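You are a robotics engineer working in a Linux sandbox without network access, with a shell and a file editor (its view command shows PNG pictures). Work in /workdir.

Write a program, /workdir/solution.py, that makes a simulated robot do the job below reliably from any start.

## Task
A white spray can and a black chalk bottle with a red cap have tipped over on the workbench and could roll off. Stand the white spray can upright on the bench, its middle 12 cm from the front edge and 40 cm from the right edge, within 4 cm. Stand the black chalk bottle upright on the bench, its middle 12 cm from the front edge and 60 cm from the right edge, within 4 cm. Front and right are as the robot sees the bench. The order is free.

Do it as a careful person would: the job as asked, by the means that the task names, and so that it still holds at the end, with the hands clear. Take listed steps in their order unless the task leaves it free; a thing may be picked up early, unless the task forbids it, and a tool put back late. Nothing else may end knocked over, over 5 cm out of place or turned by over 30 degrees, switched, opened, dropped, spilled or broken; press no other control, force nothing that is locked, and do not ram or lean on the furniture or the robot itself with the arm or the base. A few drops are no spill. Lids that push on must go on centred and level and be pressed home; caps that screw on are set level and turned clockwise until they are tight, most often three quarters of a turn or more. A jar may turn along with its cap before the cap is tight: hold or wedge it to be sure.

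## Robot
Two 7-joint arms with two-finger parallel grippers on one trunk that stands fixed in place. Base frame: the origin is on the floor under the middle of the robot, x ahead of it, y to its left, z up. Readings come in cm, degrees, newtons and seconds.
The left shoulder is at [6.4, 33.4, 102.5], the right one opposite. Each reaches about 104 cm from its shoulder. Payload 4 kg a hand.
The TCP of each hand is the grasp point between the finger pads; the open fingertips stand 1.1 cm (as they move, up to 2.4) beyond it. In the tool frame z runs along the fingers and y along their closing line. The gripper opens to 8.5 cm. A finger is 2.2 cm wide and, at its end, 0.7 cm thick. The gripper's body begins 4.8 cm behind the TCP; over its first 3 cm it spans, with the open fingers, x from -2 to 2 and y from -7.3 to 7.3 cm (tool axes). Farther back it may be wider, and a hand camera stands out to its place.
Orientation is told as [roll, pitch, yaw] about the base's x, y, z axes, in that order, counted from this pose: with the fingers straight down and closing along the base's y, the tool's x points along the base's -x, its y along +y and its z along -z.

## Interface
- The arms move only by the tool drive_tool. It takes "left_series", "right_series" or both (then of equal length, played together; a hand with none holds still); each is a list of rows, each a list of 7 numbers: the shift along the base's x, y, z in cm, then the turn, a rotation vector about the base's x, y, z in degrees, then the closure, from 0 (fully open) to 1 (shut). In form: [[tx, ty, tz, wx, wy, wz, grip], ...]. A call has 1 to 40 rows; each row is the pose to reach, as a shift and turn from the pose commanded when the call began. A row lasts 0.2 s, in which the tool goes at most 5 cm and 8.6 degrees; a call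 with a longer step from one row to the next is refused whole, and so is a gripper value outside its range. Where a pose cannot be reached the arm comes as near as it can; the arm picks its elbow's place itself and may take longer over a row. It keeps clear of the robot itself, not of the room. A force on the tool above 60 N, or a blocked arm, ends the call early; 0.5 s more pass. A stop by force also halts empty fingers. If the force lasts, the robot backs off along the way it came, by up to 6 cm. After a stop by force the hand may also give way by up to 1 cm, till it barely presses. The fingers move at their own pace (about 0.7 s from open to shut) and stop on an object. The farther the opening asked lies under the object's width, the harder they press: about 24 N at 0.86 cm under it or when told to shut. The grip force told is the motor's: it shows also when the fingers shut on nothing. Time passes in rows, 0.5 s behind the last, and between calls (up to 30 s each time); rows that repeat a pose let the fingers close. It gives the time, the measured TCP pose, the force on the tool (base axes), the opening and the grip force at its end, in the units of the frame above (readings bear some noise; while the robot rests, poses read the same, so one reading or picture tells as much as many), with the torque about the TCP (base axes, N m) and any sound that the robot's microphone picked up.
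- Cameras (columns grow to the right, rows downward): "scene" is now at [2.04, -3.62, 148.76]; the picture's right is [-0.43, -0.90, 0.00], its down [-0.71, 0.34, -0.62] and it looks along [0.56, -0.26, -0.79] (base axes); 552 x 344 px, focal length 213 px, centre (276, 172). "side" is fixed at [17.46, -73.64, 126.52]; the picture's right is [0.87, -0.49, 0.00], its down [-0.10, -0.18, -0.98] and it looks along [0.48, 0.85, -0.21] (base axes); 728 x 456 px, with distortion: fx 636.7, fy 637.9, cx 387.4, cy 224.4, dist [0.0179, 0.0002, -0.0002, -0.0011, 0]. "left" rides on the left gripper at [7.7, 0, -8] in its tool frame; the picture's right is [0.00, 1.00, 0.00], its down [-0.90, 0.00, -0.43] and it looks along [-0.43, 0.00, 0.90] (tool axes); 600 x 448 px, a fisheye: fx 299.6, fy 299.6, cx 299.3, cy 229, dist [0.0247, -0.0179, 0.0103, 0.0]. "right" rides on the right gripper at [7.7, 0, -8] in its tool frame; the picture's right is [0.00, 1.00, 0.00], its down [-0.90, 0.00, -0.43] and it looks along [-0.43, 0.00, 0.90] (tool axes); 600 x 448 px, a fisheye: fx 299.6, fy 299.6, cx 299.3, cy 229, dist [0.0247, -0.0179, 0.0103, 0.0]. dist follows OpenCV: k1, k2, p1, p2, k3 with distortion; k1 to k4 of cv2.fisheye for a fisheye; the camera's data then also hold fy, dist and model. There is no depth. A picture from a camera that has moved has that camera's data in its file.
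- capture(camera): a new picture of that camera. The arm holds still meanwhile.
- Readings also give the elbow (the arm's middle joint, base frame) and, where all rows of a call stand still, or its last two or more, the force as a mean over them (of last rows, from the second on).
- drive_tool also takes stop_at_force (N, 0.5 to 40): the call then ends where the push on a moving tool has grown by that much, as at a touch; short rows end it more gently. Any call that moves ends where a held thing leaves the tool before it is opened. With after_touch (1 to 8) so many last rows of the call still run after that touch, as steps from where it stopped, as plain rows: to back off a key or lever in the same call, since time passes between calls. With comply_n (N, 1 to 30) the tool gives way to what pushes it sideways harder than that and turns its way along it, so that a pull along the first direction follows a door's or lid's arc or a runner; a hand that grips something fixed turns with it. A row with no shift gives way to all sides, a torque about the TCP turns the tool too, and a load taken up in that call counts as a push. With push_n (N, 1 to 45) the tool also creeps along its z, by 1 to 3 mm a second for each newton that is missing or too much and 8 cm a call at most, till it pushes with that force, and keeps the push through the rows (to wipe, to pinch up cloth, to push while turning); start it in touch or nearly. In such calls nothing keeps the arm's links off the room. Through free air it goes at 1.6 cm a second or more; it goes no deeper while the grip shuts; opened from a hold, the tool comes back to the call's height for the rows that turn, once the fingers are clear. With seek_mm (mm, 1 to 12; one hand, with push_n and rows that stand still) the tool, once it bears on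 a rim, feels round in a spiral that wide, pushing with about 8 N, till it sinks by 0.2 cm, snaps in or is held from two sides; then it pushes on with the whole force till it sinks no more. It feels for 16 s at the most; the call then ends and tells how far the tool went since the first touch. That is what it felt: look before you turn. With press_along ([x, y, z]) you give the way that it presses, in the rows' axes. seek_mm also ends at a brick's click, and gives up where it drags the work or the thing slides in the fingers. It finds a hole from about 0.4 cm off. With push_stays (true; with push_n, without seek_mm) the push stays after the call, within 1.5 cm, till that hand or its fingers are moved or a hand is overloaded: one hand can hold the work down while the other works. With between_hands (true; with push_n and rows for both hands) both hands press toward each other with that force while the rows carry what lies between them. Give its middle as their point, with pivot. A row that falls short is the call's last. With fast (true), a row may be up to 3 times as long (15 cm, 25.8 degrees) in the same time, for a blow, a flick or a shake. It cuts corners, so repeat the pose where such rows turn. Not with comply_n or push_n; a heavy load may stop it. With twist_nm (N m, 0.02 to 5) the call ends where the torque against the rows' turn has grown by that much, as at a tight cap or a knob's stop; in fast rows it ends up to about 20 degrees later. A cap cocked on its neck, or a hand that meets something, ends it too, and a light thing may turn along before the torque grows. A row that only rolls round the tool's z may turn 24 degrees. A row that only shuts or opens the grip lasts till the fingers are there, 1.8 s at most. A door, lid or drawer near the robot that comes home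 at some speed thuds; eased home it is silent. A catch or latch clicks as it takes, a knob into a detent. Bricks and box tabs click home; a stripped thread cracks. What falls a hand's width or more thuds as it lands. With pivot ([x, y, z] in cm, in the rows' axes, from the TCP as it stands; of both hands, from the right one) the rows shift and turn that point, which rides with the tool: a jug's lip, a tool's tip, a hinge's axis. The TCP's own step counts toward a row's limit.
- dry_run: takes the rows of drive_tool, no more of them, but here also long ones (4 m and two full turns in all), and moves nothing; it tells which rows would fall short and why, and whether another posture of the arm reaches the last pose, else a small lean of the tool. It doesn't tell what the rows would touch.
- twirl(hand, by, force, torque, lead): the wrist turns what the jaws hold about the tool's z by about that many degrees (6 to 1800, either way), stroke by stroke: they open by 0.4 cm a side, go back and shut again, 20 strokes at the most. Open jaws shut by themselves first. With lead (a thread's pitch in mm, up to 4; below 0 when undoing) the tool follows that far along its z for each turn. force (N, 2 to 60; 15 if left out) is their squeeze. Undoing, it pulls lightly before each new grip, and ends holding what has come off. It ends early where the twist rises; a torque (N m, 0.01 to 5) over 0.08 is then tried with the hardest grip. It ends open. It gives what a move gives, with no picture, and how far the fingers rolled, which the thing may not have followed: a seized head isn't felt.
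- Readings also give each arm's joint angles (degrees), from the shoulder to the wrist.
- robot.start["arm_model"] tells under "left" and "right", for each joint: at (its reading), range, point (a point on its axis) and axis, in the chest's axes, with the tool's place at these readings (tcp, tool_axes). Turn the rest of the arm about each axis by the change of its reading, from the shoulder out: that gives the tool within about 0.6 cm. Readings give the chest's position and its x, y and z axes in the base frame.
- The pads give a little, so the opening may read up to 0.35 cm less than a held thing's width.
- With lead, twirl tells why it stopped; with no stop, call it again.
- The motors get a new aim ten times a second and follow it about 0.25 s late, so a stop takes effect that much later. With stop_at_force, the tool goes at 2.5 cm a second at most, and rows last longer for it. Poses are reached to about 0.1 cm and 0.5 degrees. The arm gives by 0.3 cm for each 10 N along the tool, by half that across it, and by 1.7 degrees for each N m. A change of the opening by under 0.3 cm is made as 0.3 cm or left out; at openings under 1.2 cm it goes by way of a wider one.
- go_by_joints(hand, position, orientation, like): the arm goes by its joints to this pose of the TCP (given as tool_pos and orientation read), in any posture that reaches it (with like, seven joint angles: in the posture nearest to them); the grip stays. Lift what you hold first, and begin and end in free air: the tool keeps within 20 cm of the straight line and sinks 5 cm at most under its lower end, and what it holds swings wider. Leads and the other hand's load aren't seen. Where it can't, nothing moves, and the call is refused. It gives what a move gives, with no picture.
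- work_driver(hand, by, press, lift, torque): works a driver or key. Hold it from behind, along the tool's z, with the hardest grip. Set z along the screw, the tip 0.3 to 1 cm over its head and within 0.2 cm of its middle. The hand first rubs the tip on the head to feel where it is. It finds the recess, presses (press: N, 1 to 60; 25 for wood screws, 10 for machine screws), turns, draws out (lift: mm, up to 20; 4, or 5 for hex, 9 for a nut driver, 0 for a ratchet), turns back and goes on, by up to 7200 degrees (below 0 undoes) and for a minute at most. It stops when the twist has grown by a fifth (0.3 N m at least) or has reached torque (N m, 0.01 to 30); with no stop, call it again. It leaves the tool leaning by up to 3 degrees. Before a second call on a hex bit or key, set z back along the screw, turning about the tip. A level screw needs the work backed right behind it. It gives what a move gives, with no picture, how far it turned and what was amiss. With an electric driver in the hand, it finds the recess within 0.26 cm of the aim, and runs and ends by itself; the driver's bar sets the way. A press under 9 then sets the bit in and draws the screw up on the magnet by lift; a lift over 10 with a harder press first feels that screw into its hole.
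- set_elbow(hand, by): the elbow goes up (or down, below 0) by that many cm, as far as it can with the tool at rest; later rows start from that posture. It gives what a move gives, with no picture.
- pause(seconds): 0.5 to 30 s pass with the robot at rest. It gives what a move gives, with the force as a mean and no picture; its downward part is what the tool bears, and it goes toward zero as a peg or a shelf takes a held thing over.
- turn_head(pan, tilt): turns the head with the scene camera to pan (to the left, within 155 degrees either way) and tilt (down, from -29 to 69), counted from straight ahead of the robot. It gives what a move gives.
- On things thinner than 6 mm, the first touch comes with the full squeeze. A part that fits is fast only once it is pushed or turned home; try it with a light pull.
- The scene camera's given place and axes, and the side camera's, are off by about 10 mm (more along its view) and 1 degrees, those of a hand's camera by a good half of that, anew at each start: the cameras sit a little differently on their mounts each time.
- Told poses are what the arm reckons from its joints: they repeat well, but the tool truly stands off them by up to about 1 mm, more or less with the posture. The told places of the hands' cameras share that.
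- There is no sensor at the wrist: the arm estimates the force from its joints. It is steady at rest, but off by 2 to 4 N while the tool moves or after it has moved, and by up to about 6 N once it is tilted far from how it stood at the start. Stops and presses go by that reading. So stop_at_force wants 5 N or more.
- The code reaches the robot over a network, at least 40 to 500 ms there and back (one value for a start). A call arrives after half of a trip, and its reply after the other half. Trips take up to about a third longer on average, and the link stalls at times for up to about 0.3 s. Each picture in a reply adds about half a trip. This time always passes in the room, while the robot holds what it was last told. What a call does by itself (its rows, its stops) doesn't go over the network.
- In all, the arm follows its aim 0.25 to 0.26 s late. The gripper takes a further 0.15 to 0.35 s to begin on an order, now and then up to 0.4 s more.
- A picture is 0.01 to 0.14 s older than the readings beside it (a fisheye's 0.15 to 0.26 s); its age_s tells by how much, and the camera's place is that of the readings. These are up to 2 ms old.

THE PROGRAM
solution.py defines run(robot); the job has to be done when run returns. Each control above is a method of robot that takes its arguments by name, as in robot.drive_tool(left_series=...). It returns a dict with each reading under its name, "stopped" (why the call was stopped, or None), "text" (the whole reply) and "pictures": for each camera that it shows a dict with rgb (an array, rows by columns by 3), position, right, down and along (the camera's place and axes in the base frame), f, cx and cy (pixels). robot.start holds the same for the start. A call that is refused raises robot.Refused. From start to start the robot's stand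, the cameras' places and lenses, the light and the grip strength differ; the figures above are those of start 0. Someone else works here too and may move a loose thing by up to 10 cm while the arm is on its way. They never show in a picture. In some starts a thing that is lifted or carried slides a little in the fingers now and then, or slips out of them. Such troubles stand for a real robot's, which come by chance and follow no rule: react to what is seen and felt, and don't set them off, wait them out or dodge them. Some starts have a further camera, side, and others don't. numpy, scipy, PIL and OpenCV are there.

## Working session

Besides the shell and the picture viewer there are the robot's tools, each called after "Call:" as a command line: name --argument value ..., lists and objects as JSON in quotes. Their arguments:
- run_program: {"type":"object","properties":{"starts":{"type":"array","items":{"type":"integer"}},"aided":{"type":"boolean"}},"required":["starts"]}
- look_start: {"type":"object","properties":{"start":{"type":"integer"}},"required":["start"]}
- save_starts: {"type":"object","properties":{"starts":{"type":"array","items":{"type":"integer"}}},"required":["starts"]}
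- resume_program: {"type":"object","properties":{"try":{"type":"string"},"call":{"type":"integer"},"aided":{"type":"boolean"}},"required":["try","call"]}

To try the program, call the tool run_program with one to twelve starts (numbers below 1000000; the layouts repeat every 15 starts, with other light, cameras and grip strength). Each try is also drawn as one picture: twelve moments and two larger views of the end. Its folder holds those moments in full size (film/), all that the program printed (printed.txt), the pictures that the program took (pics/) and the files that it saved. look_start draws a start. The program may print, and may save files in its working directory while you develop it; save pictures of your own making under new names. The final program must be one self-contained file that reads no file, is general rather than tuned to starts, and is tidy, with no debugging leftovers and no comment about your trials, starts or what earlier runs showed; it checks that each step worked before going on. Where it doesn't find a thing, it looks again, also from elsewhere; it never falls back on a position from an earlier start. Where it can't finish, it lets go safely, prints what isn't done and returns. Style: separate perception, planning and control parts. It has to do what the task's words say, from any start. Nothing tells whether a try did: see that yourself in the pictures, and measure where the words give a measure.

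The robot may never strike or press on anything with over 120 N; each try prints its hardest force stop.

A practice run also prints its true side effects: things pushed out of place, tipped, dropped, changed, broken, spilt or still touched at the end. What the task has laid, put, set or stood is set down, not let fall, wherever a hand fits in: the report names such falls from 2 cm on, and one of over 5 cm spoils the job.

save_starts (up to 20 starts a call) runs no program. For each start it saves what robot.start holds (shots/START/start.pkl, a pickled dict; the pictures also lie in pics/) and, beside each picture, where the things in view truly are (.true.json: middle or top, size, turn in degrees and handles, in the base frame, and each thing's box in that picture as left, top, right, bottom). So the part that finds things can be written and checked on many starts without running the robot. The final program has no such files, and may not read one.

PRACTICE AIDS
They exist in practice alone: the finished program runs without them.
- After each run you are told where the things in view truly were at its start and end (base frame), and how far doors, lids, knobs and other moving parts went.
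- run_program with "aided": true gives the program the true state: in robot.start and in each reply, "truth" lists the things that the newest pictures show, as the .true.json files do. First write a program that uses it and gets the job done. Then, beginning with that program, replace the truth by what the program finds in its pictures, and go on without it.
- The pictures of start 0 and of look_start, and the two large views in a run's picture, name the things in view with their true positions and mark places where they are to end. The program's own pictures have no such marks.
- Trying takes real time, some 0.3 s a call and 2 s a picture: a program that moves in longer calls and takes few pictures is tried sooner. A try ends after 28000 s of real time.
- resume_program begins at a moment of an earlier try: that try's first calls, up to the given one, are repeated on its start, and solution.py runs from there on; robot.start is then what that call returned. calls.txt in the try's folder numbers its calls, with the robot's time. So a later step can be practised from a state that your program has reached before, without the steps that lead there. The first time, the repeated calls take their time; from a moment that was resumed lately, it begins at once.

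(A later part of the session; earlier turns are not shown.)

View /workdir/dev/m1.png

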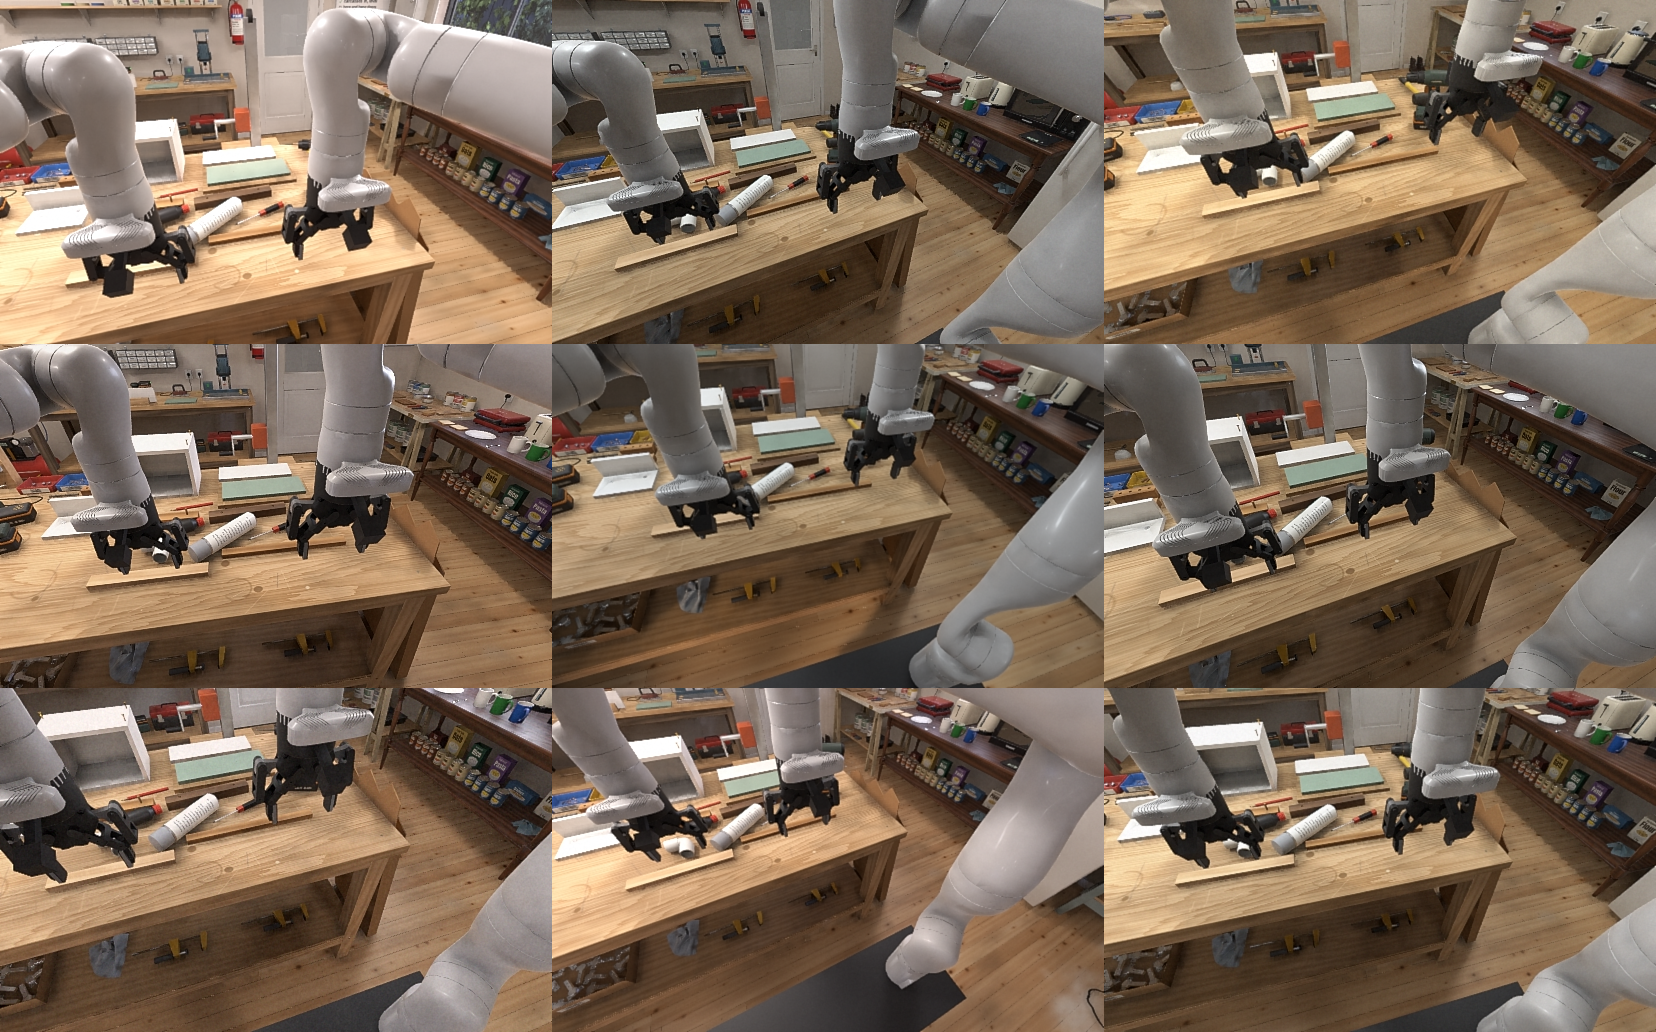

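View /workdir/dev/m2.png

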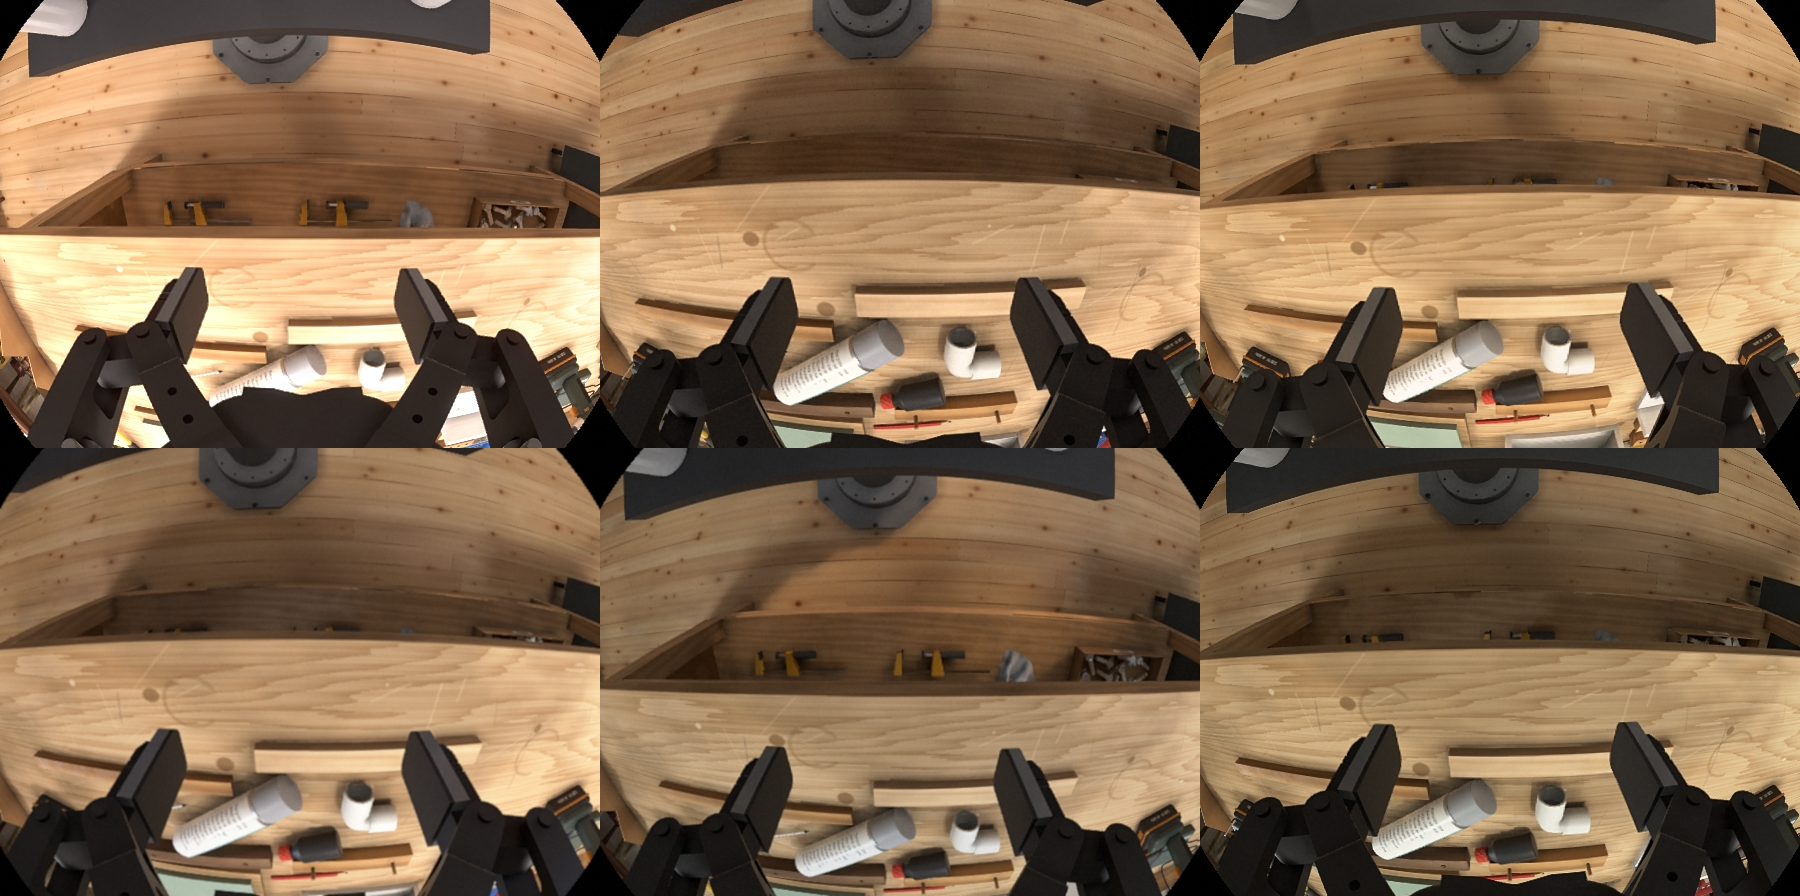

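View /workdir/dev/m3.png

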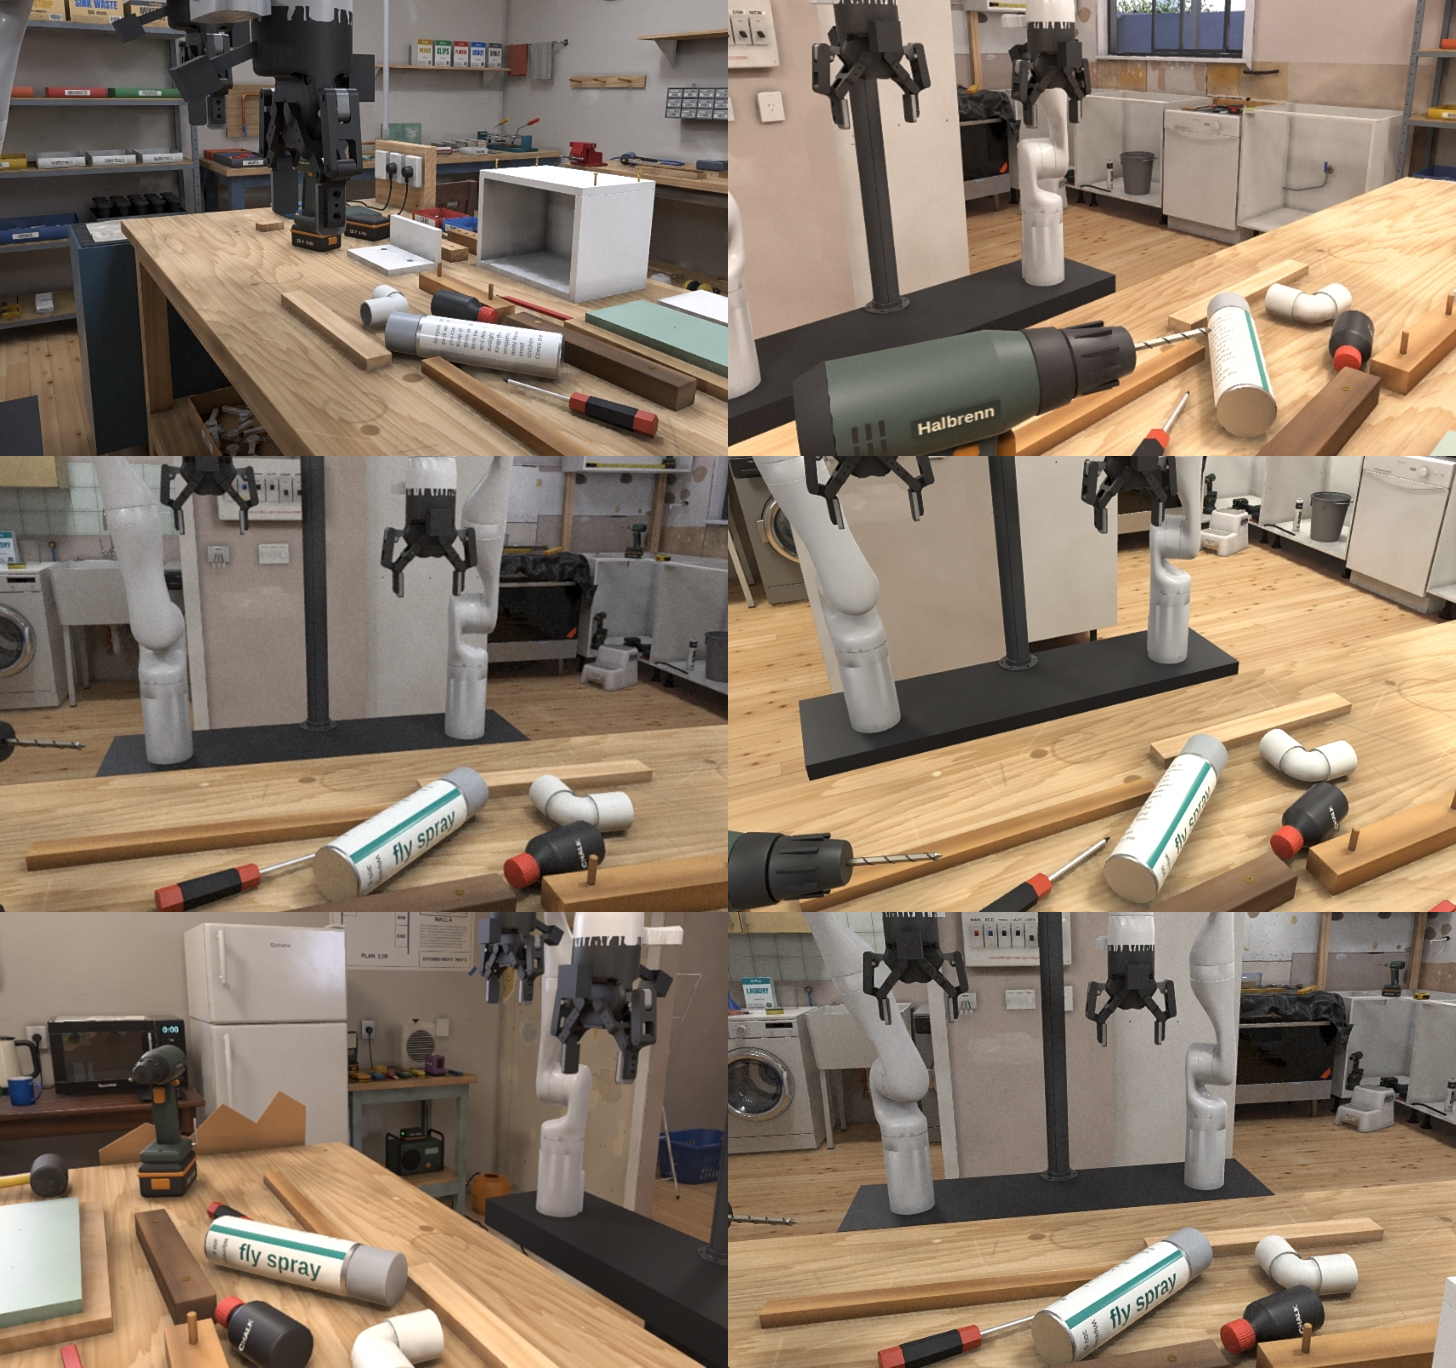

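Call:
save_starts --starts '[20,21,22,23,24,25,26,27,28,29,1000,1001,1002,1003,1004,50005,50006,50007,50008,50009]'

```text
shots/20: start.pkl, pics/000_scene.true.json, pics/000_right.true.json, pics/000_left.true.json, pics/000_side.true.json
shots/21: start.pkl, pics/000_scene.true.json, pics/000_right.true.json, pics/000_left.true.json, pics/000_side.true.json
shots/22: start.pkl, pics/000_scene.true.json, pics/000_right.true.json, pics/000_left.true.json, pics/000_side.true.json
shots/23: start.pkl, pics/000_scene.true.json, pics/000_right.true.json, pics/000_left.true.json, pics/000_side.true.json
shots/24: start.pkl, pics/000_scene.true.json, pics/000_right.true.json, pics/000_left.true.json, pics/000_side.true.json
shots/25: start.pkl, pics/000_scene.true.json, pics/000_right.true.json, pics/000_left.true.json, pics/000_side.true.json
shots/26: start.pkl, pics/000_scene.true.json, pics/000_right.true.json, pics/000_left.true.json, pics/000_side.true.json
shots/27: start.pkl, pics/000_scene.true.json, pics/000_right.true.json, pics/000_left.true.json, pics/000_side.true.json
shots/28: start.pkl, pics/000_scene.true.json, pics/000_right.true.json, pics/000_left.true.json, pics/000_side.true.json
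shots/29: start.pkl, pics/000_scene.true.json, pics/000_right.true.json, pics/000_left.true.json, pics/000_side.true.json
shots/1000: start.pkl, pics/000_scene.true.json, pics/000_right.true.json, pics/000_left.true.json, pics/000_side.true.json
shots/1001: start.pkl, pics/000_scene.true.json, pics/000_right.true.json, pics/000_left.true.json, pics/000_side.true.json
shots/1002: start.pkl, pics/000_scene.true.json, pics/000_right.true.json, pics/000_left.true.json, pics/000_side.true.json
shots/1003: start.pkl, pics/000_scene.true.json, pics/000_right.true.json, pics/000_left.true.json, pics/000_side.true.json
shots/1004: start.pkl, pics/000_scene.true.json, pics/000_right.true.json, pics/000_left.true.json, pics/000_side.true.json
shots/50005: start.pkl, pics/000_scene.true.json, pics/000_right.true.json, pics/000_left.true.json, pics/000_side.true.json
shots/50006: start.pkl, pics/000_scene.true.json, pics/000_right.true.json, pics/000_left.true.json, pics/000_side.true.json
shots/50007: start.pkl, pics/000_scene.true.json, pics/000_right.true.json, pics/000_left.true.json, pics/000_side.true.json
shots/50008: start.pkl, pics/000_scene.true.json, pics/000_right.true.json, pics/000_left.true.json, pics/000_side.true.json
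shots/50009: start.pkl, pics/000_scene.true.json, pics/000_right.true.json, pics/000_left.true.json, pics/000_side.true.json
```

```bash
cd /workdir; python3 -c "
import pickle,json,glob,os
for i in sorted(int(d) for d in os.listdir('shots')):
    s=pickle.load(open(f'shots/{i}/start.pkl','rb'))
    seen={}
    for f in glob.glob(f'shots/{i}/pics/*.true.json'):
        for t in json.load(open(f))['things']: seen[t['name']]=t
    P=s['pictures']
    import numpy as np
    def mount(h):
        p=P[h]; d=np.array(p['position'])-s[h+'_tool_pos']; return np.round(d,1), round(p['f']),round(np.degrees(np.arcsin(p['along'][0])),1), p['rgb'].shape[:2]
    print(i,i%15,seen['chalk bottle']['centre'],seen['chalk bottle']['size'],'side' in P,mount('left'),mount('right')[1:3],round(P['scene']['f']), round(P['left']['rgb'].mean()))
"
python3 - <<'E'
import cv2
a=cv2.imread('/workdir/shots/0/pics/000_side.png')[0:260,90:420]
b=cv2.imread('/workdir/shots/4/pics/000_side.png')[0:260,420:728]
c=cv2.imread('/workdir/shots/2/pics/000_side.png')[0:260,280:560]
import numpy as np
m=np.hstack([a,b,c]); m=(255*(m/255.)**0.6).astype('uint8')
cv2.imwrite('/workdir/dev/m1.png',cv2.resize(m,None,fx=2,fy=2,interpolation=cv2.INTER_CUBIC))
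E
```

```text
0 0 [80.2, 8.4, 90.5] [5.2, 5.2, 10.7] True (array([-7.7, -0. ,  8. ]), 300, np.float64(25.5), (448, 600)) (300, np.float64(25.5)) 213 96
1 1 [85.2, 18.5, 90.5] [5.2, 5.2, 10.7] True (array([-7.7,  0. ,  8.1]), 300, np.float64(25.5), (448, 600)) (300, np.float64(25.5)) 268 124
2 2 [85.2, 13.5, 90.5] [5.2, 5.2, 10.7] True (array([-7.7,  0. ,  8. ]), 300, np.float64(25.5), (448, 600)) (300, np.float64(25.4)) 225 105
3 3 [80.2, 8.5, 90.5] [5.2, 5.2, 10.7] True (array([-7.7,  0. ,  8.1]), 300, np.float64(25.5), (448, 600)) (300, np.float64(25.5)) 233 113
4 4 [85.2, 18.4, 90.5] [5.2, 5.2, 10.7] True (array([-7.7,  0. ,  8.1]), 300, np.float64(25.5), (448, 600)) (300, np.float64(25.5)) 262 106
5 5 [85.2, 13.5, 90.5] [5.2, 5.2, 10.7] True (array([-7.6, -0. ,  8. ]), 300, np.float64(25.5), (448, 600)) (300, np.float64(25.5)) 234 90
6 6 [80.2, 8.5, 90.5] [5.2, 5.2, 10.7] True (array([-7.7,  0. ,  8.1]), 300, np.float64(25.6), (448, 600)) (300, np.float64(25.5)) 265 88
7 7 [85.2, 18.5, 90.5] [5.2, 5.2, 10.7] True (array([-7.7,  0. ,  8. ]), 300, np.float64(25.6), (448, 600)) (300, np.float64(25.7)) 277 118
8 8 [85.2, 13.5, 90.5] [5.2, 5.2, 10.7] True (array([-7.6, -0. ,  8.1]), 300, np.float64(25.5), (448, 600)) (300, np.float64(25.4)) 206 102
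9 9 [85.2, 18.5, 90.5] [5.2, 5.2, 10.7] True (array([-7.7, -0. ,  8.1]), 300, np.float64(25.4), (448, 600)) (300, np.float64(25.5)) 250 108
10 10 [85.2, 13.4, 90.5] [5.2, 5.2, 10.7] True (array([-7.7,  0. ,  8.1]), 300, np.float64(25.4), (448, 600)) (300, np.float64(25.4)) 240 107
11 11 [85.2, 18.4, 90.5] [5.2, 5.2, 10.7] True (array([-7.7, -0. ,  8. ]), 300, np.float64(25.7), (448, 600)) (300, np.float64(25.5)) 247 111
12 12 [85.2, 13.5, 90.5] [5.2, 5.2, 10.7] True (array([-7.7, -0. ,  8. ]), 300, np.float64(25.6), (448, 600)) (300, np.float64(25.5)) 228 109
13 13 [85.2, 13.5, 90.5] [5.2, 5.2, 10.7] True (array([-7.7,  0. ,  8.1]), 300, np.float64(25.5), (448, 600)) (300, np.float64(25.4)) 258 133
14 14 [85.2, 13.4, 90.5] [5.2, 5.2, 10.7] True (array([-7.7, -0. ,  8. ]), 300, np.float64(25.4), (448, 600)) (300, np.float64(25.5)) 273 91
15 0 [80.2, 8.5, 90.5] [5.2, 5.2, 10.7] True (array([-7.7, -0. ,  8.1]), 300, np.float64(25.5), (448, 600)) (300, np.float64(25.6)) 276 142
16 1 [85.2, 18.4, 90.5] [5.2, 5.2, 10.7] True (array([-7.7, -0. ,  8.1]), 300, np.float64(25.6), (448, 600)) (300, np.float64(25.6)) 276 85
17 2 [85.2, 13.4, 90.5] [5.2, 5.2, 10.7] True (array([-7.7,  0. ,  8.1]), 300, np.float64(25.5), (448, 600)) (300, np.float64(25.6)) 231 132
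18 3 [80.2, 8.5, 90.5] [5.2, 5.2, 10.7] True (array([-7.7, -0. ,  8.1]), 300, np.float64(25.5), (448, 600)) (300, np.float64(25.5)) 223 114
19 4 [85.2, 18.5, 90.5] [5.2, 5.2, 10.7] True (array([-7.7, -0. ,  8.1]), 300, np.float64(25.4), (448, 600)) (300, np.float64(25.5)) 209 122
20 5 [85.2, 13.5, 90.5] [5.2, 5.2, 10.7] True (array([-7.7, -0. ,  8.1]), 300, np.float64(25.4), (448, 600)) (300, np.float64(25.4)) 245 113
21 6 [80.2, 8.5, 90.5] [5.2, 5.2, 10.7] True (array([-7.6,  0. ,  8.1]), 300, np.float64(25.5), (448, 600)) (300, np.float64(25.5)) 236 108
22 7 [85.2, 18.5, 90.5] [5.2, 5.2, 10.7] True (array([-7.7,  0. ,  8.1]), 300, np.float64(25.4), (448, 600)) (300, np.float64(25.6)) 265 85
23 8 [85.2, 13.5, 90.5] [5.2, 5.2, 10.7] True (array([-7.8,  0. ,  8.1]), 300, np.float64(25.5), (448, 600)) (300, np.float64(25.5)) 247 99
24 9 [85.2, 18.5, 90.5] [5.2, 5.2, 10.7] True (array([-7.7, -0. ,  8.1]), 300, np.float64(25.6), (448, 600)) (300, np.float64(25.6)) 246 118
25 10 [85.2, 13.4, 90.5] [5.2, 5.2, 10.7] True (array([-7.9,  0. ,  8. ]), 300, np.float64(25.4), (448, 600)) (300, np.float64(25.5)) 278 93
26 11 [85.2, 18.4, 90.5] [5.2, 5.2, 10.7] True (array([-7.8,  0. ,  8.1]), 300, np.float64(25.5), (448, 600)) (300, np.float64(25.5)) 268 108
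27 12 [85.2, 13.5, 90.5] [5.2, 5.2, 10.7] True (array([-7.7, -0. ,  8.1]), 300, np.float64(25.6), (448, 600)) (300, np.float64(25.6)) 214 100
28 13 [85.2, 13.5, 90.5] [5.2, 5.2, 10.7] True (array([-7.7, -0.1,  8.1]), 300, np.float64(25.5), (448, 600)) (300, np.float64(25.6)) 217 121
29 14 [85.2, 13.4, 90.5] [5.2, 5.2, 10.7] True (array([-7.7, -0. ,  8. ]), 300, np.float64(25.5), (448, 600)) (300, np.float64(25.6)) 206 116
1000 10 [85.2, 13.5, 90.5] [5.2, 5.2, 10.7] True (array([-7.7,  0. ,  8.1]), 300, np.float64(25.5), (448, 600)) (300, np.float64(25.5)) 231 129
1001 11 [85.2, 18.4, 90.5] [5.2, 5.2, 10.7] True (array([-7.7, -0. ,  8.1]), 300, np.float64(25.5), (448, 600)) (300, np.float64(25.6)) 232 105
1002 12 [85.2, 13.5, 90.5] [5.2, 5.2, 10.7] True (array([-7.7,  0. ,  8. ]), 300, np.float64(25.6), (448, 600)) (300, np.float64(25.6)) 271 115
1003 13 [85.2, 13.5, 90.5] [5.2, 5.2, 10.7] True (array([-7.7, -0. ,  8.1]), 300, np.float64(25.5), (448, 600)) (300, np.float64(25.5)) 272 122
1004 14 [85.2, 13.4, 90.5] [5.2, 5.2, 10.7] True (array([-7.7,  0. ,  8.1]), 300, np.float64(25.5), (448, 600)) (300, np.float64(25.5)) 261 125
50005 10 [85.2, 13.4, 90.5] [5.2, 5.2, 10.7] True (array([-7.7, -0. ,  8.1]), 300, np.float64(25.4), (448, 600)) (300, np.float64(25.5)) 205 99
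50006 11 [85.2, 18.4, 90.5] [5.2, 5.2, 10.7] True (array([-7.7,  0.1,  8.1]), 300, np.float64(25.5), (448, 600)) (300, np.float64(25.6)) 229 108
50007 12 [85.2, 13.4, 90.5] [5.2, 5.2, 10.7] True (array([-7.7,  0. ,  8.1]), 300, np.float64(25.6), (448, 600)) (300, np.float64(25.7)) 230 90
50008 13 [85.2, 13.4, 90.5] [5.2, 5.2, 10.7] True (array([-7.4, -0. ,  7.3]), 300, np.float64(25.5), (448, 600)) (300, np.float64(25.5)) 282 102
50009 14 [85.2, 13.4, 90.5] [5.2, 5.2, 10.7] True (array([-7.7,  0. ,  8.1]), 300, np.float64(25.6), (448, 600)) (300, np.float64(25.6)) 249 101
```

View /workdir/dev/m1.png

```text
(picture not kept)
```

```bash
cd /workdir; cat > solution.py <<'E'
import numpy as np, pickle, time
from scipy.spatial.transform import Rotation as Rot
R0=np.diag([-1.,1,-1])
def pose(r,h): return np.array(r[h+'_tool_pos']), Rot.from_euler('xyz',r[h+'_orientation'],degrees=True).as_matrix()@R0
def rows(p0,Ra,p1,Rb,g,n=None):
    w=Rot.from_matrix(Rb@Ra.T).as_rotvec(degrees=True); d=p1-p0
    n=n or int(max(np.linalg.norm(d)/4,np.linalg.norm(w)/7,1))+1
    return [[*(d*k/n),*(w*k/n),g] for k in range(1,n+1)]
def tool(z,x):
    z=np.array(z,float); z/=np.linalg.norm(z); x=np.array(x,float); x-=z*(x@z); x/=np.linalg.norm(x)
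    return np.column_stack([x,np.cross(z,x),z])
def run(robot):
    print([m for m in dir(robot) if not m.startswith('_')])
    r=robot.start; log=[]
    p,R=pose(r,'left')
    d=robot.dry_run(left_series=[[30,0,0,0,0,0,0],[60,0,0,0,0,0,0]]); print('DRY',d)
    d=robot.dry_run(left_series=[[10,0,0,0,0,0,0]]); print('DRY',d)
    d=robot.dry_run(left_series=[[10,0,0,0,0,90,0],[10,0,0,0,0,180,0]]); print('DRY',d)
    d=robot.dry_run(left_series=[[10,0,0,0,0,-90,0],[10,0,0,0,0,-180,0]]); print('DRY',d)
    p,R=pose(r,'right')
    r=robot.drive_tool(right_series=rows(p,R,np.array([42,-58,120.]),R0,0)); print({k:v for k,v in r.items() if k!='pictures'}, list(r['pictures']))
    c=robot.capture(camera='right'); print({k:v for k,v in c.items() if k!='pictures'}, list(c['pictures'])); log.append(c)
    for P,z,x in [((62,5,118),(0.35,0,-1),(-1,0,0)),((72,5,115),(0.35,0,-1),(-1,0,0)),((72,-5,115),(0.35,-0.2,-1),(-1,0,0)),((72,18,115),(0.35,0,-1),(-1,0,0))]:
        p,R=pose(r,'left')
        r=robot.drive_tool(left_series=rows(p,R,np.array(P,float),tool(z,x),0)); print(r['text'])
        log.append(robot.capture(camera='left'))
    for P,z,x in [((66,5,115),(0.1,0,-1),(1,0,0)),((62,5,115),(0.1,0,-1),(0,1,0))]:
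        o=Rot.from_matrix(tool(z,x)@R0.T).as_euler('xyz',degrees=True)
        try:
            r=robot.go_by_joints(hand='left',position=list(P),orientation=[float(v) for v in o]); print(r['text'])
        except robot.Refused as e: print('REF',e)
        log.append(robot.capture(camera='left'))
    log.append(robot.capture(camera='side'))
    log.append(robot.capture(camera='scene'))
    pickle.dump(log,open('log0.pkl','wb'))
E
```

```text
(no output)
```

Call:
run_program --starts '[0]' --aided true

```text
start 0: the program ran to its end; ended at 17 s after 20 calls; force stops 0; side effects: none; picture: runs/003_start0/film.png
truly, at the start (base frame, cm): fly spray can middle [72.3, -5.7, 91.1], turned 39.0 degrees; assembly bench top [87.0, 30.0, 88.0], turned 90.0 degrees; chalk bottle middle [80.2, 8.4, 90.5], turned -159.0 degrees; floor offcut middle [65.0, -25.0, 88.9], turned 90.0 degrees; fly spray cap middle [65.3, 3.0, 91.1], turned 39.0 degrees; floor offcut middle [59.0, 17.0, 88.9], turned 90.0 degrees
truly, at the end (base frame, cm): fly spray can middle [72.3, -5.7, 91.1], turned 39.0 degrees; assembly bench top [87.0, 30.0, 88.0], turned 90.0 degrees; chalk bottle middle [80.2, 8.4, 90.5], turned -159.0 degrees; waste elbow middle [69.6, 17.4, 90.3], turned 89.0 degrees; dowel middle [86.5, 25.0, 92.7], slid to 0.0 (shut 0.0, open 1.4); dowel middle [86.4, 9.0, 92.7], slid to 0.0 (shut 0.0, open 1.4); fly spray cap middle [65.3, 3.0, 91.1], turned 39.0 degrees; floor offcut middle [59.0, 17.0, 88.9], turned 90.0 degrees; dowelled rail middle [86.5, 17.0, 89.6], turned 90.0 degrees; chalk bottle cap middle [81.8, 3.9, 90.5], turned -159.0 degrees; carpenter pencil middle [96.1, 7.5, 88.4], turned 98.0 degrees; front right screw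 middle [109.0, 7.8, 111.0], slid to 0.0 (shut 0.0, open 2.2); cam lock middle [91.0, 43.0, 89.1], turned to 0.0 degrees (shut 0.0, open 180.0); front left screw middle [109.0, 36.2, 111.0], slid to 0.0 (shut 0.0, open 2.2); bench drill direction switch middle [81.8, -49.4, 106.7], slid to 0.4 (shut -0.4, open 0.4); old batten middle [86.0, -14.0, 89.7], turned 94.0 degrees
truly, parts that move: bench drill direction switch slides from -4 (shut) to 4 (open) mm: 4 at the start, 4 to 4 on the way, 4 at the end; bench drill trigger slides from 0 (shut) to 7 (open) mm: -0 at the start, -0 to -0 on the way, -0 at the end; dowel slides from 0 (shut) to 14 (open) mm: 0 at the start, 0 to 0 on the way, 0 at the end; front right screw slides from 0 (shut) to 22 (open) mm: 0 at the start, 0 to 0 on the way, 0 at the end; cam lock turns from 0 (shut) to 180 (open) degrees: 0 at the start, 0 to 0 on the way, 0 at the end; front left screw slides from 0 (shut) to 22 (open) mm: 0 at the start, 0 to 0 on the way, 0 at the end
ngles: [27.7, 53.7, 0.9, 3.0, 8.7, 105.5, 156.2]
left_elbow: [36.3, 17.72, 127.4]
left hand out of reach, approached as far as the arm can: row 3 (row 3: joint 4 at its end (1 is at the shoulder); short by 2.2 cm and 0.0 degrees)
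right_tool_pos: [41.46, -55.15, 119.73]
right_orientation: [-0.1, -0.3, -0.2]
right_ft_force: [0.3, -0.5, -0.5]
right_moment: [0.06, 0.01, -0.1]
right_opening: 8.51
right_gripper_force: 0.0
right_joint angles: [105.2, -38.9, 79.1, 62.3, 44.4, 117.5, 175.3]
right_elbow: [13.81, -57.81, 135.6]
left joints allow a turn about the tool's z of: [10.0, -330.0]
chest position: [0.0, -0.0, 102.49]
chest axes: [[1.0, 0.0, 0.0], [0.0, 1.0, 0.0], [0.0, 0.0, 1.0]]
head pan, tilt: [-25.3, 51.9]
time_s: 11.3
left_tool_pos: [69.94, 3.97, 115.35]
left_orientation: [-1.6, -20.0, 0.7]
left_ft_force: [1.2, 0.0, -2.6]
left_moment: [-0.09, 0.18, 0.14]
left_opening: 8.51
left_gripper_force: 0.1
left_joint angles: [27.8, 54.7, 0.3, 1.2, 8.0, 105.5, 155.3]
left_elbow: [36.59, 17.4, 126.79]
left hand out of reach, approached as far as the arm can: row 1 (row 1: joint 4 at its end (1 is at the shoulder); short by 2.4 cm and 2.0 degrees)
right_tool_pos: [41.44, -55.12, 119.62]
right_orientation: [-0.1, -0.3, -0.2]
right_ft_force: [0.7, -0.5, -0.5]
right_moment: [0.09, 0.04, -0.07]
right_opening: 8.51
right_gripper_force: 0.0
right_joint angles: [105.1, -39.0, 79.1, 62.5, 44.4, 117.4, 175.2]
right_elbow: [13.81, -57.81, 135.6]
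left joints allow a turn about the tool's z of: [20.0, -330.0]
chest position: [0.0, -0.0, 102.49]
chest axes: [[1.0, 0.0, 0.0], [0.0, 1.0, 0.0], [0.0, 0.0, 1.0]]
head pan, tilt: [-25.3, 51.9]
time_s: 13.6
left_tool_pos: [71.96, 18.0, 115.0]
left_orientation: [-0.1, -19.3, -0.1]
left_ft_force: [1.9, -0.7, -0.4]
left_moment: [0.13, 0.43, 0.21]
left_opening: 8.51
left_gripper_force: 0.1
left_joint angles: [14.1, 41.8, -2.8, 29.1, 6.9, 90.5, 165.4]
left_elbow: [33.3, 26.69, 133.89]
right_tool_pos: [41.45, -55.12, 119.62]
right_orientation: [-0.1, -0.3, -0.2]
right_ft_force: [0.7, -1.7, -1.0]
right_moment: [0.23, 0.07, 0.03]
right_opening: 8.51
right_gripper_force: 0.1
right_joint angles: [105.1, -39.0, 79.1, 62.5, 44.4, 117.4, 175.2]
right_elbow: [13.81, -57.81, 135.6]
left joints allow a turn about the tool's z of: [10.0, -350.0]
chest position: [0.0, -0.0, 102.49]
chest axes: [[1.0, 0.0, 0.0], [0.0, 1.0, 0.0], [0.0, 0.0, 1.0]]
head pan, tilt: [-25.3, 51.9]
REF it found no way there; nothing moved
REF it found no way there; nothing moved
```

```bash
cd /workdir; ls runs runs/003_start0 runs/003_start0/*/; cat runs/003_start0/calls.txt | cut -c1-200; head -c 7000 runs/003_start0/printed.txt | grep -v "^right_\|^chest\|^head" | cut -c1-1800 | head -30
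```

```text
runs:
003_start0

runs/003_start0:
calls.txt
film
film.png
log0.pkl
pics
printed.txt
solution.py

runs/003_start0/film/:
00_0s.png
01_0s.png
02_7s.png
03_7s.png
04_7s.png
05_14s.png
06_14s.png
07_16s.png
08_16s.png
09_16s.png
10_17s.png
11_17s.png

runs/003_start0/pics/:
000_left.json
000_left.png
000_right.json
000_right.png
000_scene.json
000_scene.png
000_side.json
000_side.png
006_right.json
006_right.png
009_left.json
009_left.png
011_left.json
011_left.png
013_left.json
013_left.png
016_left.json
016_left.png
018_left.json
018_left.png
020_left.json
020_left.png
021_side.json
021_side.png
022_scene.json
022_scene.png
1 0.2 s dry_run
2 0.5 s dry_run
3 0.8 s dry_run
4 1.3 s dry_run
5 3.9 s drive_tool
6 4.2 s capture
7 6.6 s drive_tool
8 6.9 s capture
9 9.2 s drive_tool
10 9.5 s capture
11 11.3 s drive_tool
12 11.6 s capture
13 13.6 s drive_tool
14 13.9 s capture
15 14.7 s capture
16 15.5 s capture
17 16.0 s capture
18 16.4 s capture
['Refused', 'start']
DRY {'stopped': None, 'text': 'left hand would fall short: row 1, 2 (row 1: joint 6 at its end (1 is at the shoulder); short by 23.1 cm and 0.0 degrees; no clear posture reaches the last pose from here)', 'left hand would fall short': 'row 1, 2 (row 1: joint 6 at its end (1 is at the shoulder); short by 23.1 cm and 0.0 degrees; no clear posture reaches the last pose from here)', 'truth': [{'name': 'fly spray can', 'centre': [72.3, -5.7, 91.1], 'size': [6.2, 6.2, 23.6], 'yaw': 39.0, 'tilt': 90, 'foot_top_z': [87.5, 94.7]}, {'name': 'assembly bench', 'top': [87.0, 30.0, 88.0], 'size': [196.0, 86.0], 'yaw': 90.0}, {'name': 'chalk bottle', 'centre': [80.2, 8.4, 90.5], 'size': [5.2, 5.2, 10.7], 'yaw': -159.0, 'tilt': 90, 'foot_top_z': [87.0, 94.1]}, {'name': 'floor offcut', 'centre': [65.0, -25.0, 88.9], 'size':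 [42.0, 3.0, 1.9], 'yaw': 90.0, 'tilt': 0, 'foot_top_z': [88.0, 89.9]}, {'name': 'fly spray cap', 'centre': [65.3, 3.0, 91.1], 'size': [6.1, 6.0, 4.8], 'yaw': 39.0, 'tilt': 90, 'foot_top_z': [87.5, 94.7]}, {'name': 'floor offcut', 'centre': [59.0, 17.0, 88.9], 'size': [34.0, 4.2, 1.9], 'yaw': 90.0, 'tilt': 0, 'foot_top_z': [88.0, 89.9]}], 'pictures': {}}
DRY {'stopped': None, 'text': 'left hand would fall short: row 1 (row 1: joint 6 at its end (1 is at the shoulder); short by 3.1 cm and 0.0 degrees; no clear posture reaches the last pose from here; it does with the tool turned by [0.0, -15.0, 0.0] degrees about the base axes)', 'left hand would fall short': 'row 1 (row 1: joint 6 at its end (1 is at the shoulder); short by 3.1 cm and 0.0 degrees; no clear posture reaches the last pose from here; it does with the tool turned by [0.0, -15.0, 0.0] degrees about the base axes)', 'truth': [{'name': 'fly spray can', 'centre': [72.3, -5.7, 91.1], 'size': [6.2, 6.2, 23.6], 'yaw': 39.0, 'tilt': 90, 'foot_top_z': [87.5, 94.7]}, {'name': 'assembly bench', 'top': [87.0, 30.0, 88.0], 'size': [196.0, 86.0], 'yaw': 90.0}, {'name': 'chalk bottle', 'centre': [80.2, 8.4, 90.5], 'size': [5.2, 5.2, 10.7], 'yaw': -159.0, 'tilt': 90, 'foot_top_z': [87.0, 94.1]}, {'name': 'floor offcut', 'centre': [65.0, -25.0, 88.9], 'size': [42.0, 3.0, 1.9], 'yaw': 90.0, 'tilt': 0, 'foot_top_z': [88.0, 89.9]}, {'name': 'fly spray cap', 'centre': [65.3, 3.0, 91.1], 'size': [6.1, 6.0, 4.8], 'yaw': 39.0, 'tilt': 90, 'foot_top_z': [87.5, 94.7]}, {'name': 'floor offcut', 'centre': [59.0, 17.0, 88.9], 'size': [34.0, 4.2, 1.9], 'yaw': 90.0, 'tilt': 0, 'foot_top_z': [88.0, 89.9]}], 'pictures': {}}
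DRY {'stopped': None, 'text': 'left hand would fall short: row 1, 2 (row 1: joint 6 at its end (1 is at the shoulder); short by 3.1 cm and 28.0 degrees; no clear posture reaches the last pose from here; it does with the tool turned by [0.0, -15.0, 0.0] degrees about the base axes)', 'left hand would fall short': 'row 1, 2 (row 1: joint 6 at its end (1 is at the shoulder); short by 3.1 cm and 28.0 degrees; no clear posture reaches the last pose from here; it does with the tool turned by [0.0, -15.0, 0.0] degrees about the base axes)', 'truth': [{'name': 'fly spray can', 'centre': [72.3, -5.7, 91.1], 'size': [6.2, 6.2, 23.6], 'yaw': 39.0, 'tilt': 90, 'foot_top_z': [87.5, 94.7]}, {'name': 'assembly bench', 'top': [87.0, 30.0, 88.0], 'size': [196.0, 86.0], 'yaw': 90.0}, {'name': 'chalk bottle', 'centre': [80.2, 8.4, 90.5], 'size': [5.2, 5.2, 10.7], 'yaw': -159.0, 'tilt': 90, 'foot_top_z': [87.0, 94.1]}, {'name': 'floor offcut', 'centre': [65.0, -25.0, 88.9], 'size': [42.0, 3.0, 1.9], 'yaw': 90.0, 'tilt': 0, 'foot_top_z': [88.0, 89.9]}, {'name': 'fly spray cap', 'centre': [65.3, 3.0, 91.1], 'size': [6.1, 6.0, 4.8], 'yaw': 39.0, 'tilt': 90, 'foot_top_z': [87.5, 94.7]}, {'name': 'floor offcut', 'centre': [59.0, 17.0, 88.9], 'size': [34.0, 4.2, 1.9], 'yaw': 90.0, 'tilt': 0, 'foot_top_z': [88.0, 89.9]}], 'pictures': {}}
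DRY {'stopped': None, 'text': 'left hand would fall short: row 1, 2 (row 1: joint 6, 7 at its end (1 is at the shoulder); short by 4.9 cm and 44.0 degrees; no clear posture reaches the last pose from here; it does with the tool turned by [0.0, -15.0, 0.0] degrees about the base axes)', 'left hand would fall short': 'row 1, 2 (row 1: joint 6, 7 at its end (1 is at the shoulder); short by 4.9 cm and 44.0 degrees; no clear posture reaches the last pose from here; it does with the tool turned by [0.0, -15.0, 0.0] degrees about the base axes)', 'truth': [{'name': 'fly spray can', 'centre': [72.3, -5.7, 91.1], 'size': [6.2, 6.2, 23.6], 'yaw': 39.0, 'tilt': 90, 'foot_top_z': [87.5, 94.7]}, {'name': 'assembly bench', 'top': [87.0, 30.0, 88.0], 'size': [196.0, 86.0], 'yaw': 90.0}, {'name': 'chalk bottle', 'centre': [80.2, 8.4, 90.5], 'size': [5.2, 5.2, 10.7], 'yaw': -159.0, 'tilt': 90, 'foot_top_z': [87.0, 94.1]}, {'name': 'floor offcut', 'centre': [65.0, -25.0, 88.9], 'size': [42.0, 3.0, 1.9], 'yaw': 90.0, 'tilt': 0, 'foot_top_z': [88.0, 89.9]}, {'name': 'fly spray cap', 'centre': [65.3, 3.0, 91.1], 'size': [6.1, 6.0, 4.8], 'yaw': 39.0, 'tilt': 90, 'foot_top_z': [87.5, 94.7]}, {'name': 'floor offcut', 'centre': [59.0, 17.0, 88.9], 'size': [34.0, 4.2, 1.9], 'yaw': 90.0, 'tilt': 0, 'foot_top_z': [88.0, 89.9]}], 'pictures': {}}
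{'stopped': None, 'text': "time_s: 3.9\nleft_tool_pos: [37.33, 4.52, 123.54]\nleft_orientation: [0.0, 0.0, 0.0]\nleft_ft_force: [1.2, -0.7, 1.0]\nleft_moment: [0.1, 0.2, 0.09]\nleft_opening: 8.51\nleft_gripper_force: 0.0\nleft_joint angles: [41.2, 18.5, -1.6, 48.9, 0.5, 112.5, 137.5]\nleft_elbow: [16.39, 24.6, 142.39]\nright_tool_pos: [41.45, -55.18, 119.72]\nright_orientation: [-0.1, -0.3, -0.2]\nright_ft_force: [0.1, -1.1, -0.5]\nright_moment: [0.2, 0.06, -0.07]\nright_opening: 8.51\nright_gripper_force: 0.1\nright_joint angles: [105.2, -39.0, 79.2, 62.2, 44.4, 117.6, 175.3]\nright_elbow: [13.89, -57.8, 135.58]\nright hand out of reach, approached as far as the arm can: row 8 (row 8: joint 6, 7 at its end (1 is at the shoulder); short by 3.0 cm and 0.0 degrees)\nright joints allow a turn about the tool's z of: [360.0, 0.0]\nchest position: [0.0, -0.0, 102.49]\nchest axes: [[1.0, 0.0, 0.0], [0.0, 1.0, 0.0], [0.0, 0.0, 1.0]]\nhead pan, tilt: [-25.3, 51.9]", 'time_s': 3.9, 'left_tool_pos': [37.33, 4.52, 123.54], 'left_orientation': [0.0, 0.0, 0.0], 'left_ft_force': [1.2, -0.7, 1.0], 'left_moment': [0.1, 0.2, 0.09], 'left_opening': 8.51, 'left_gripper_force': 0.0, 'left_joint angles': [41.2, 18.5, -1.6, 48.9, 0.5, 112.5, 137.5], 'left_elbow': [16.39, 24.6, 142.39], 'right_tool_pos': [41.45, -55.18, 119.72], 'right_orientation': [-0.1, -0.3, -0.2], 'right_ft_force': [0.1, -1.1, -0.5], 'right_moment': [0.2, 0.06, -0.07], 'right_opening': 8.51, 'right_gripper_force': 0.1, 'right_joint angles': [105.2, -39.0, 79.2, 62.2, 44.4, 117.6, 175.3], 'right_elbow': [13.89, -57.8, 135.58], 'right hand out of reach, approached as far as the arm can': 'row 8 (row 8: joint 6, 7 at its end (1 is at the shoulder); short by 3.0 cm and 0.0 degrees)', "right joints allow a turn about the tool'
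```

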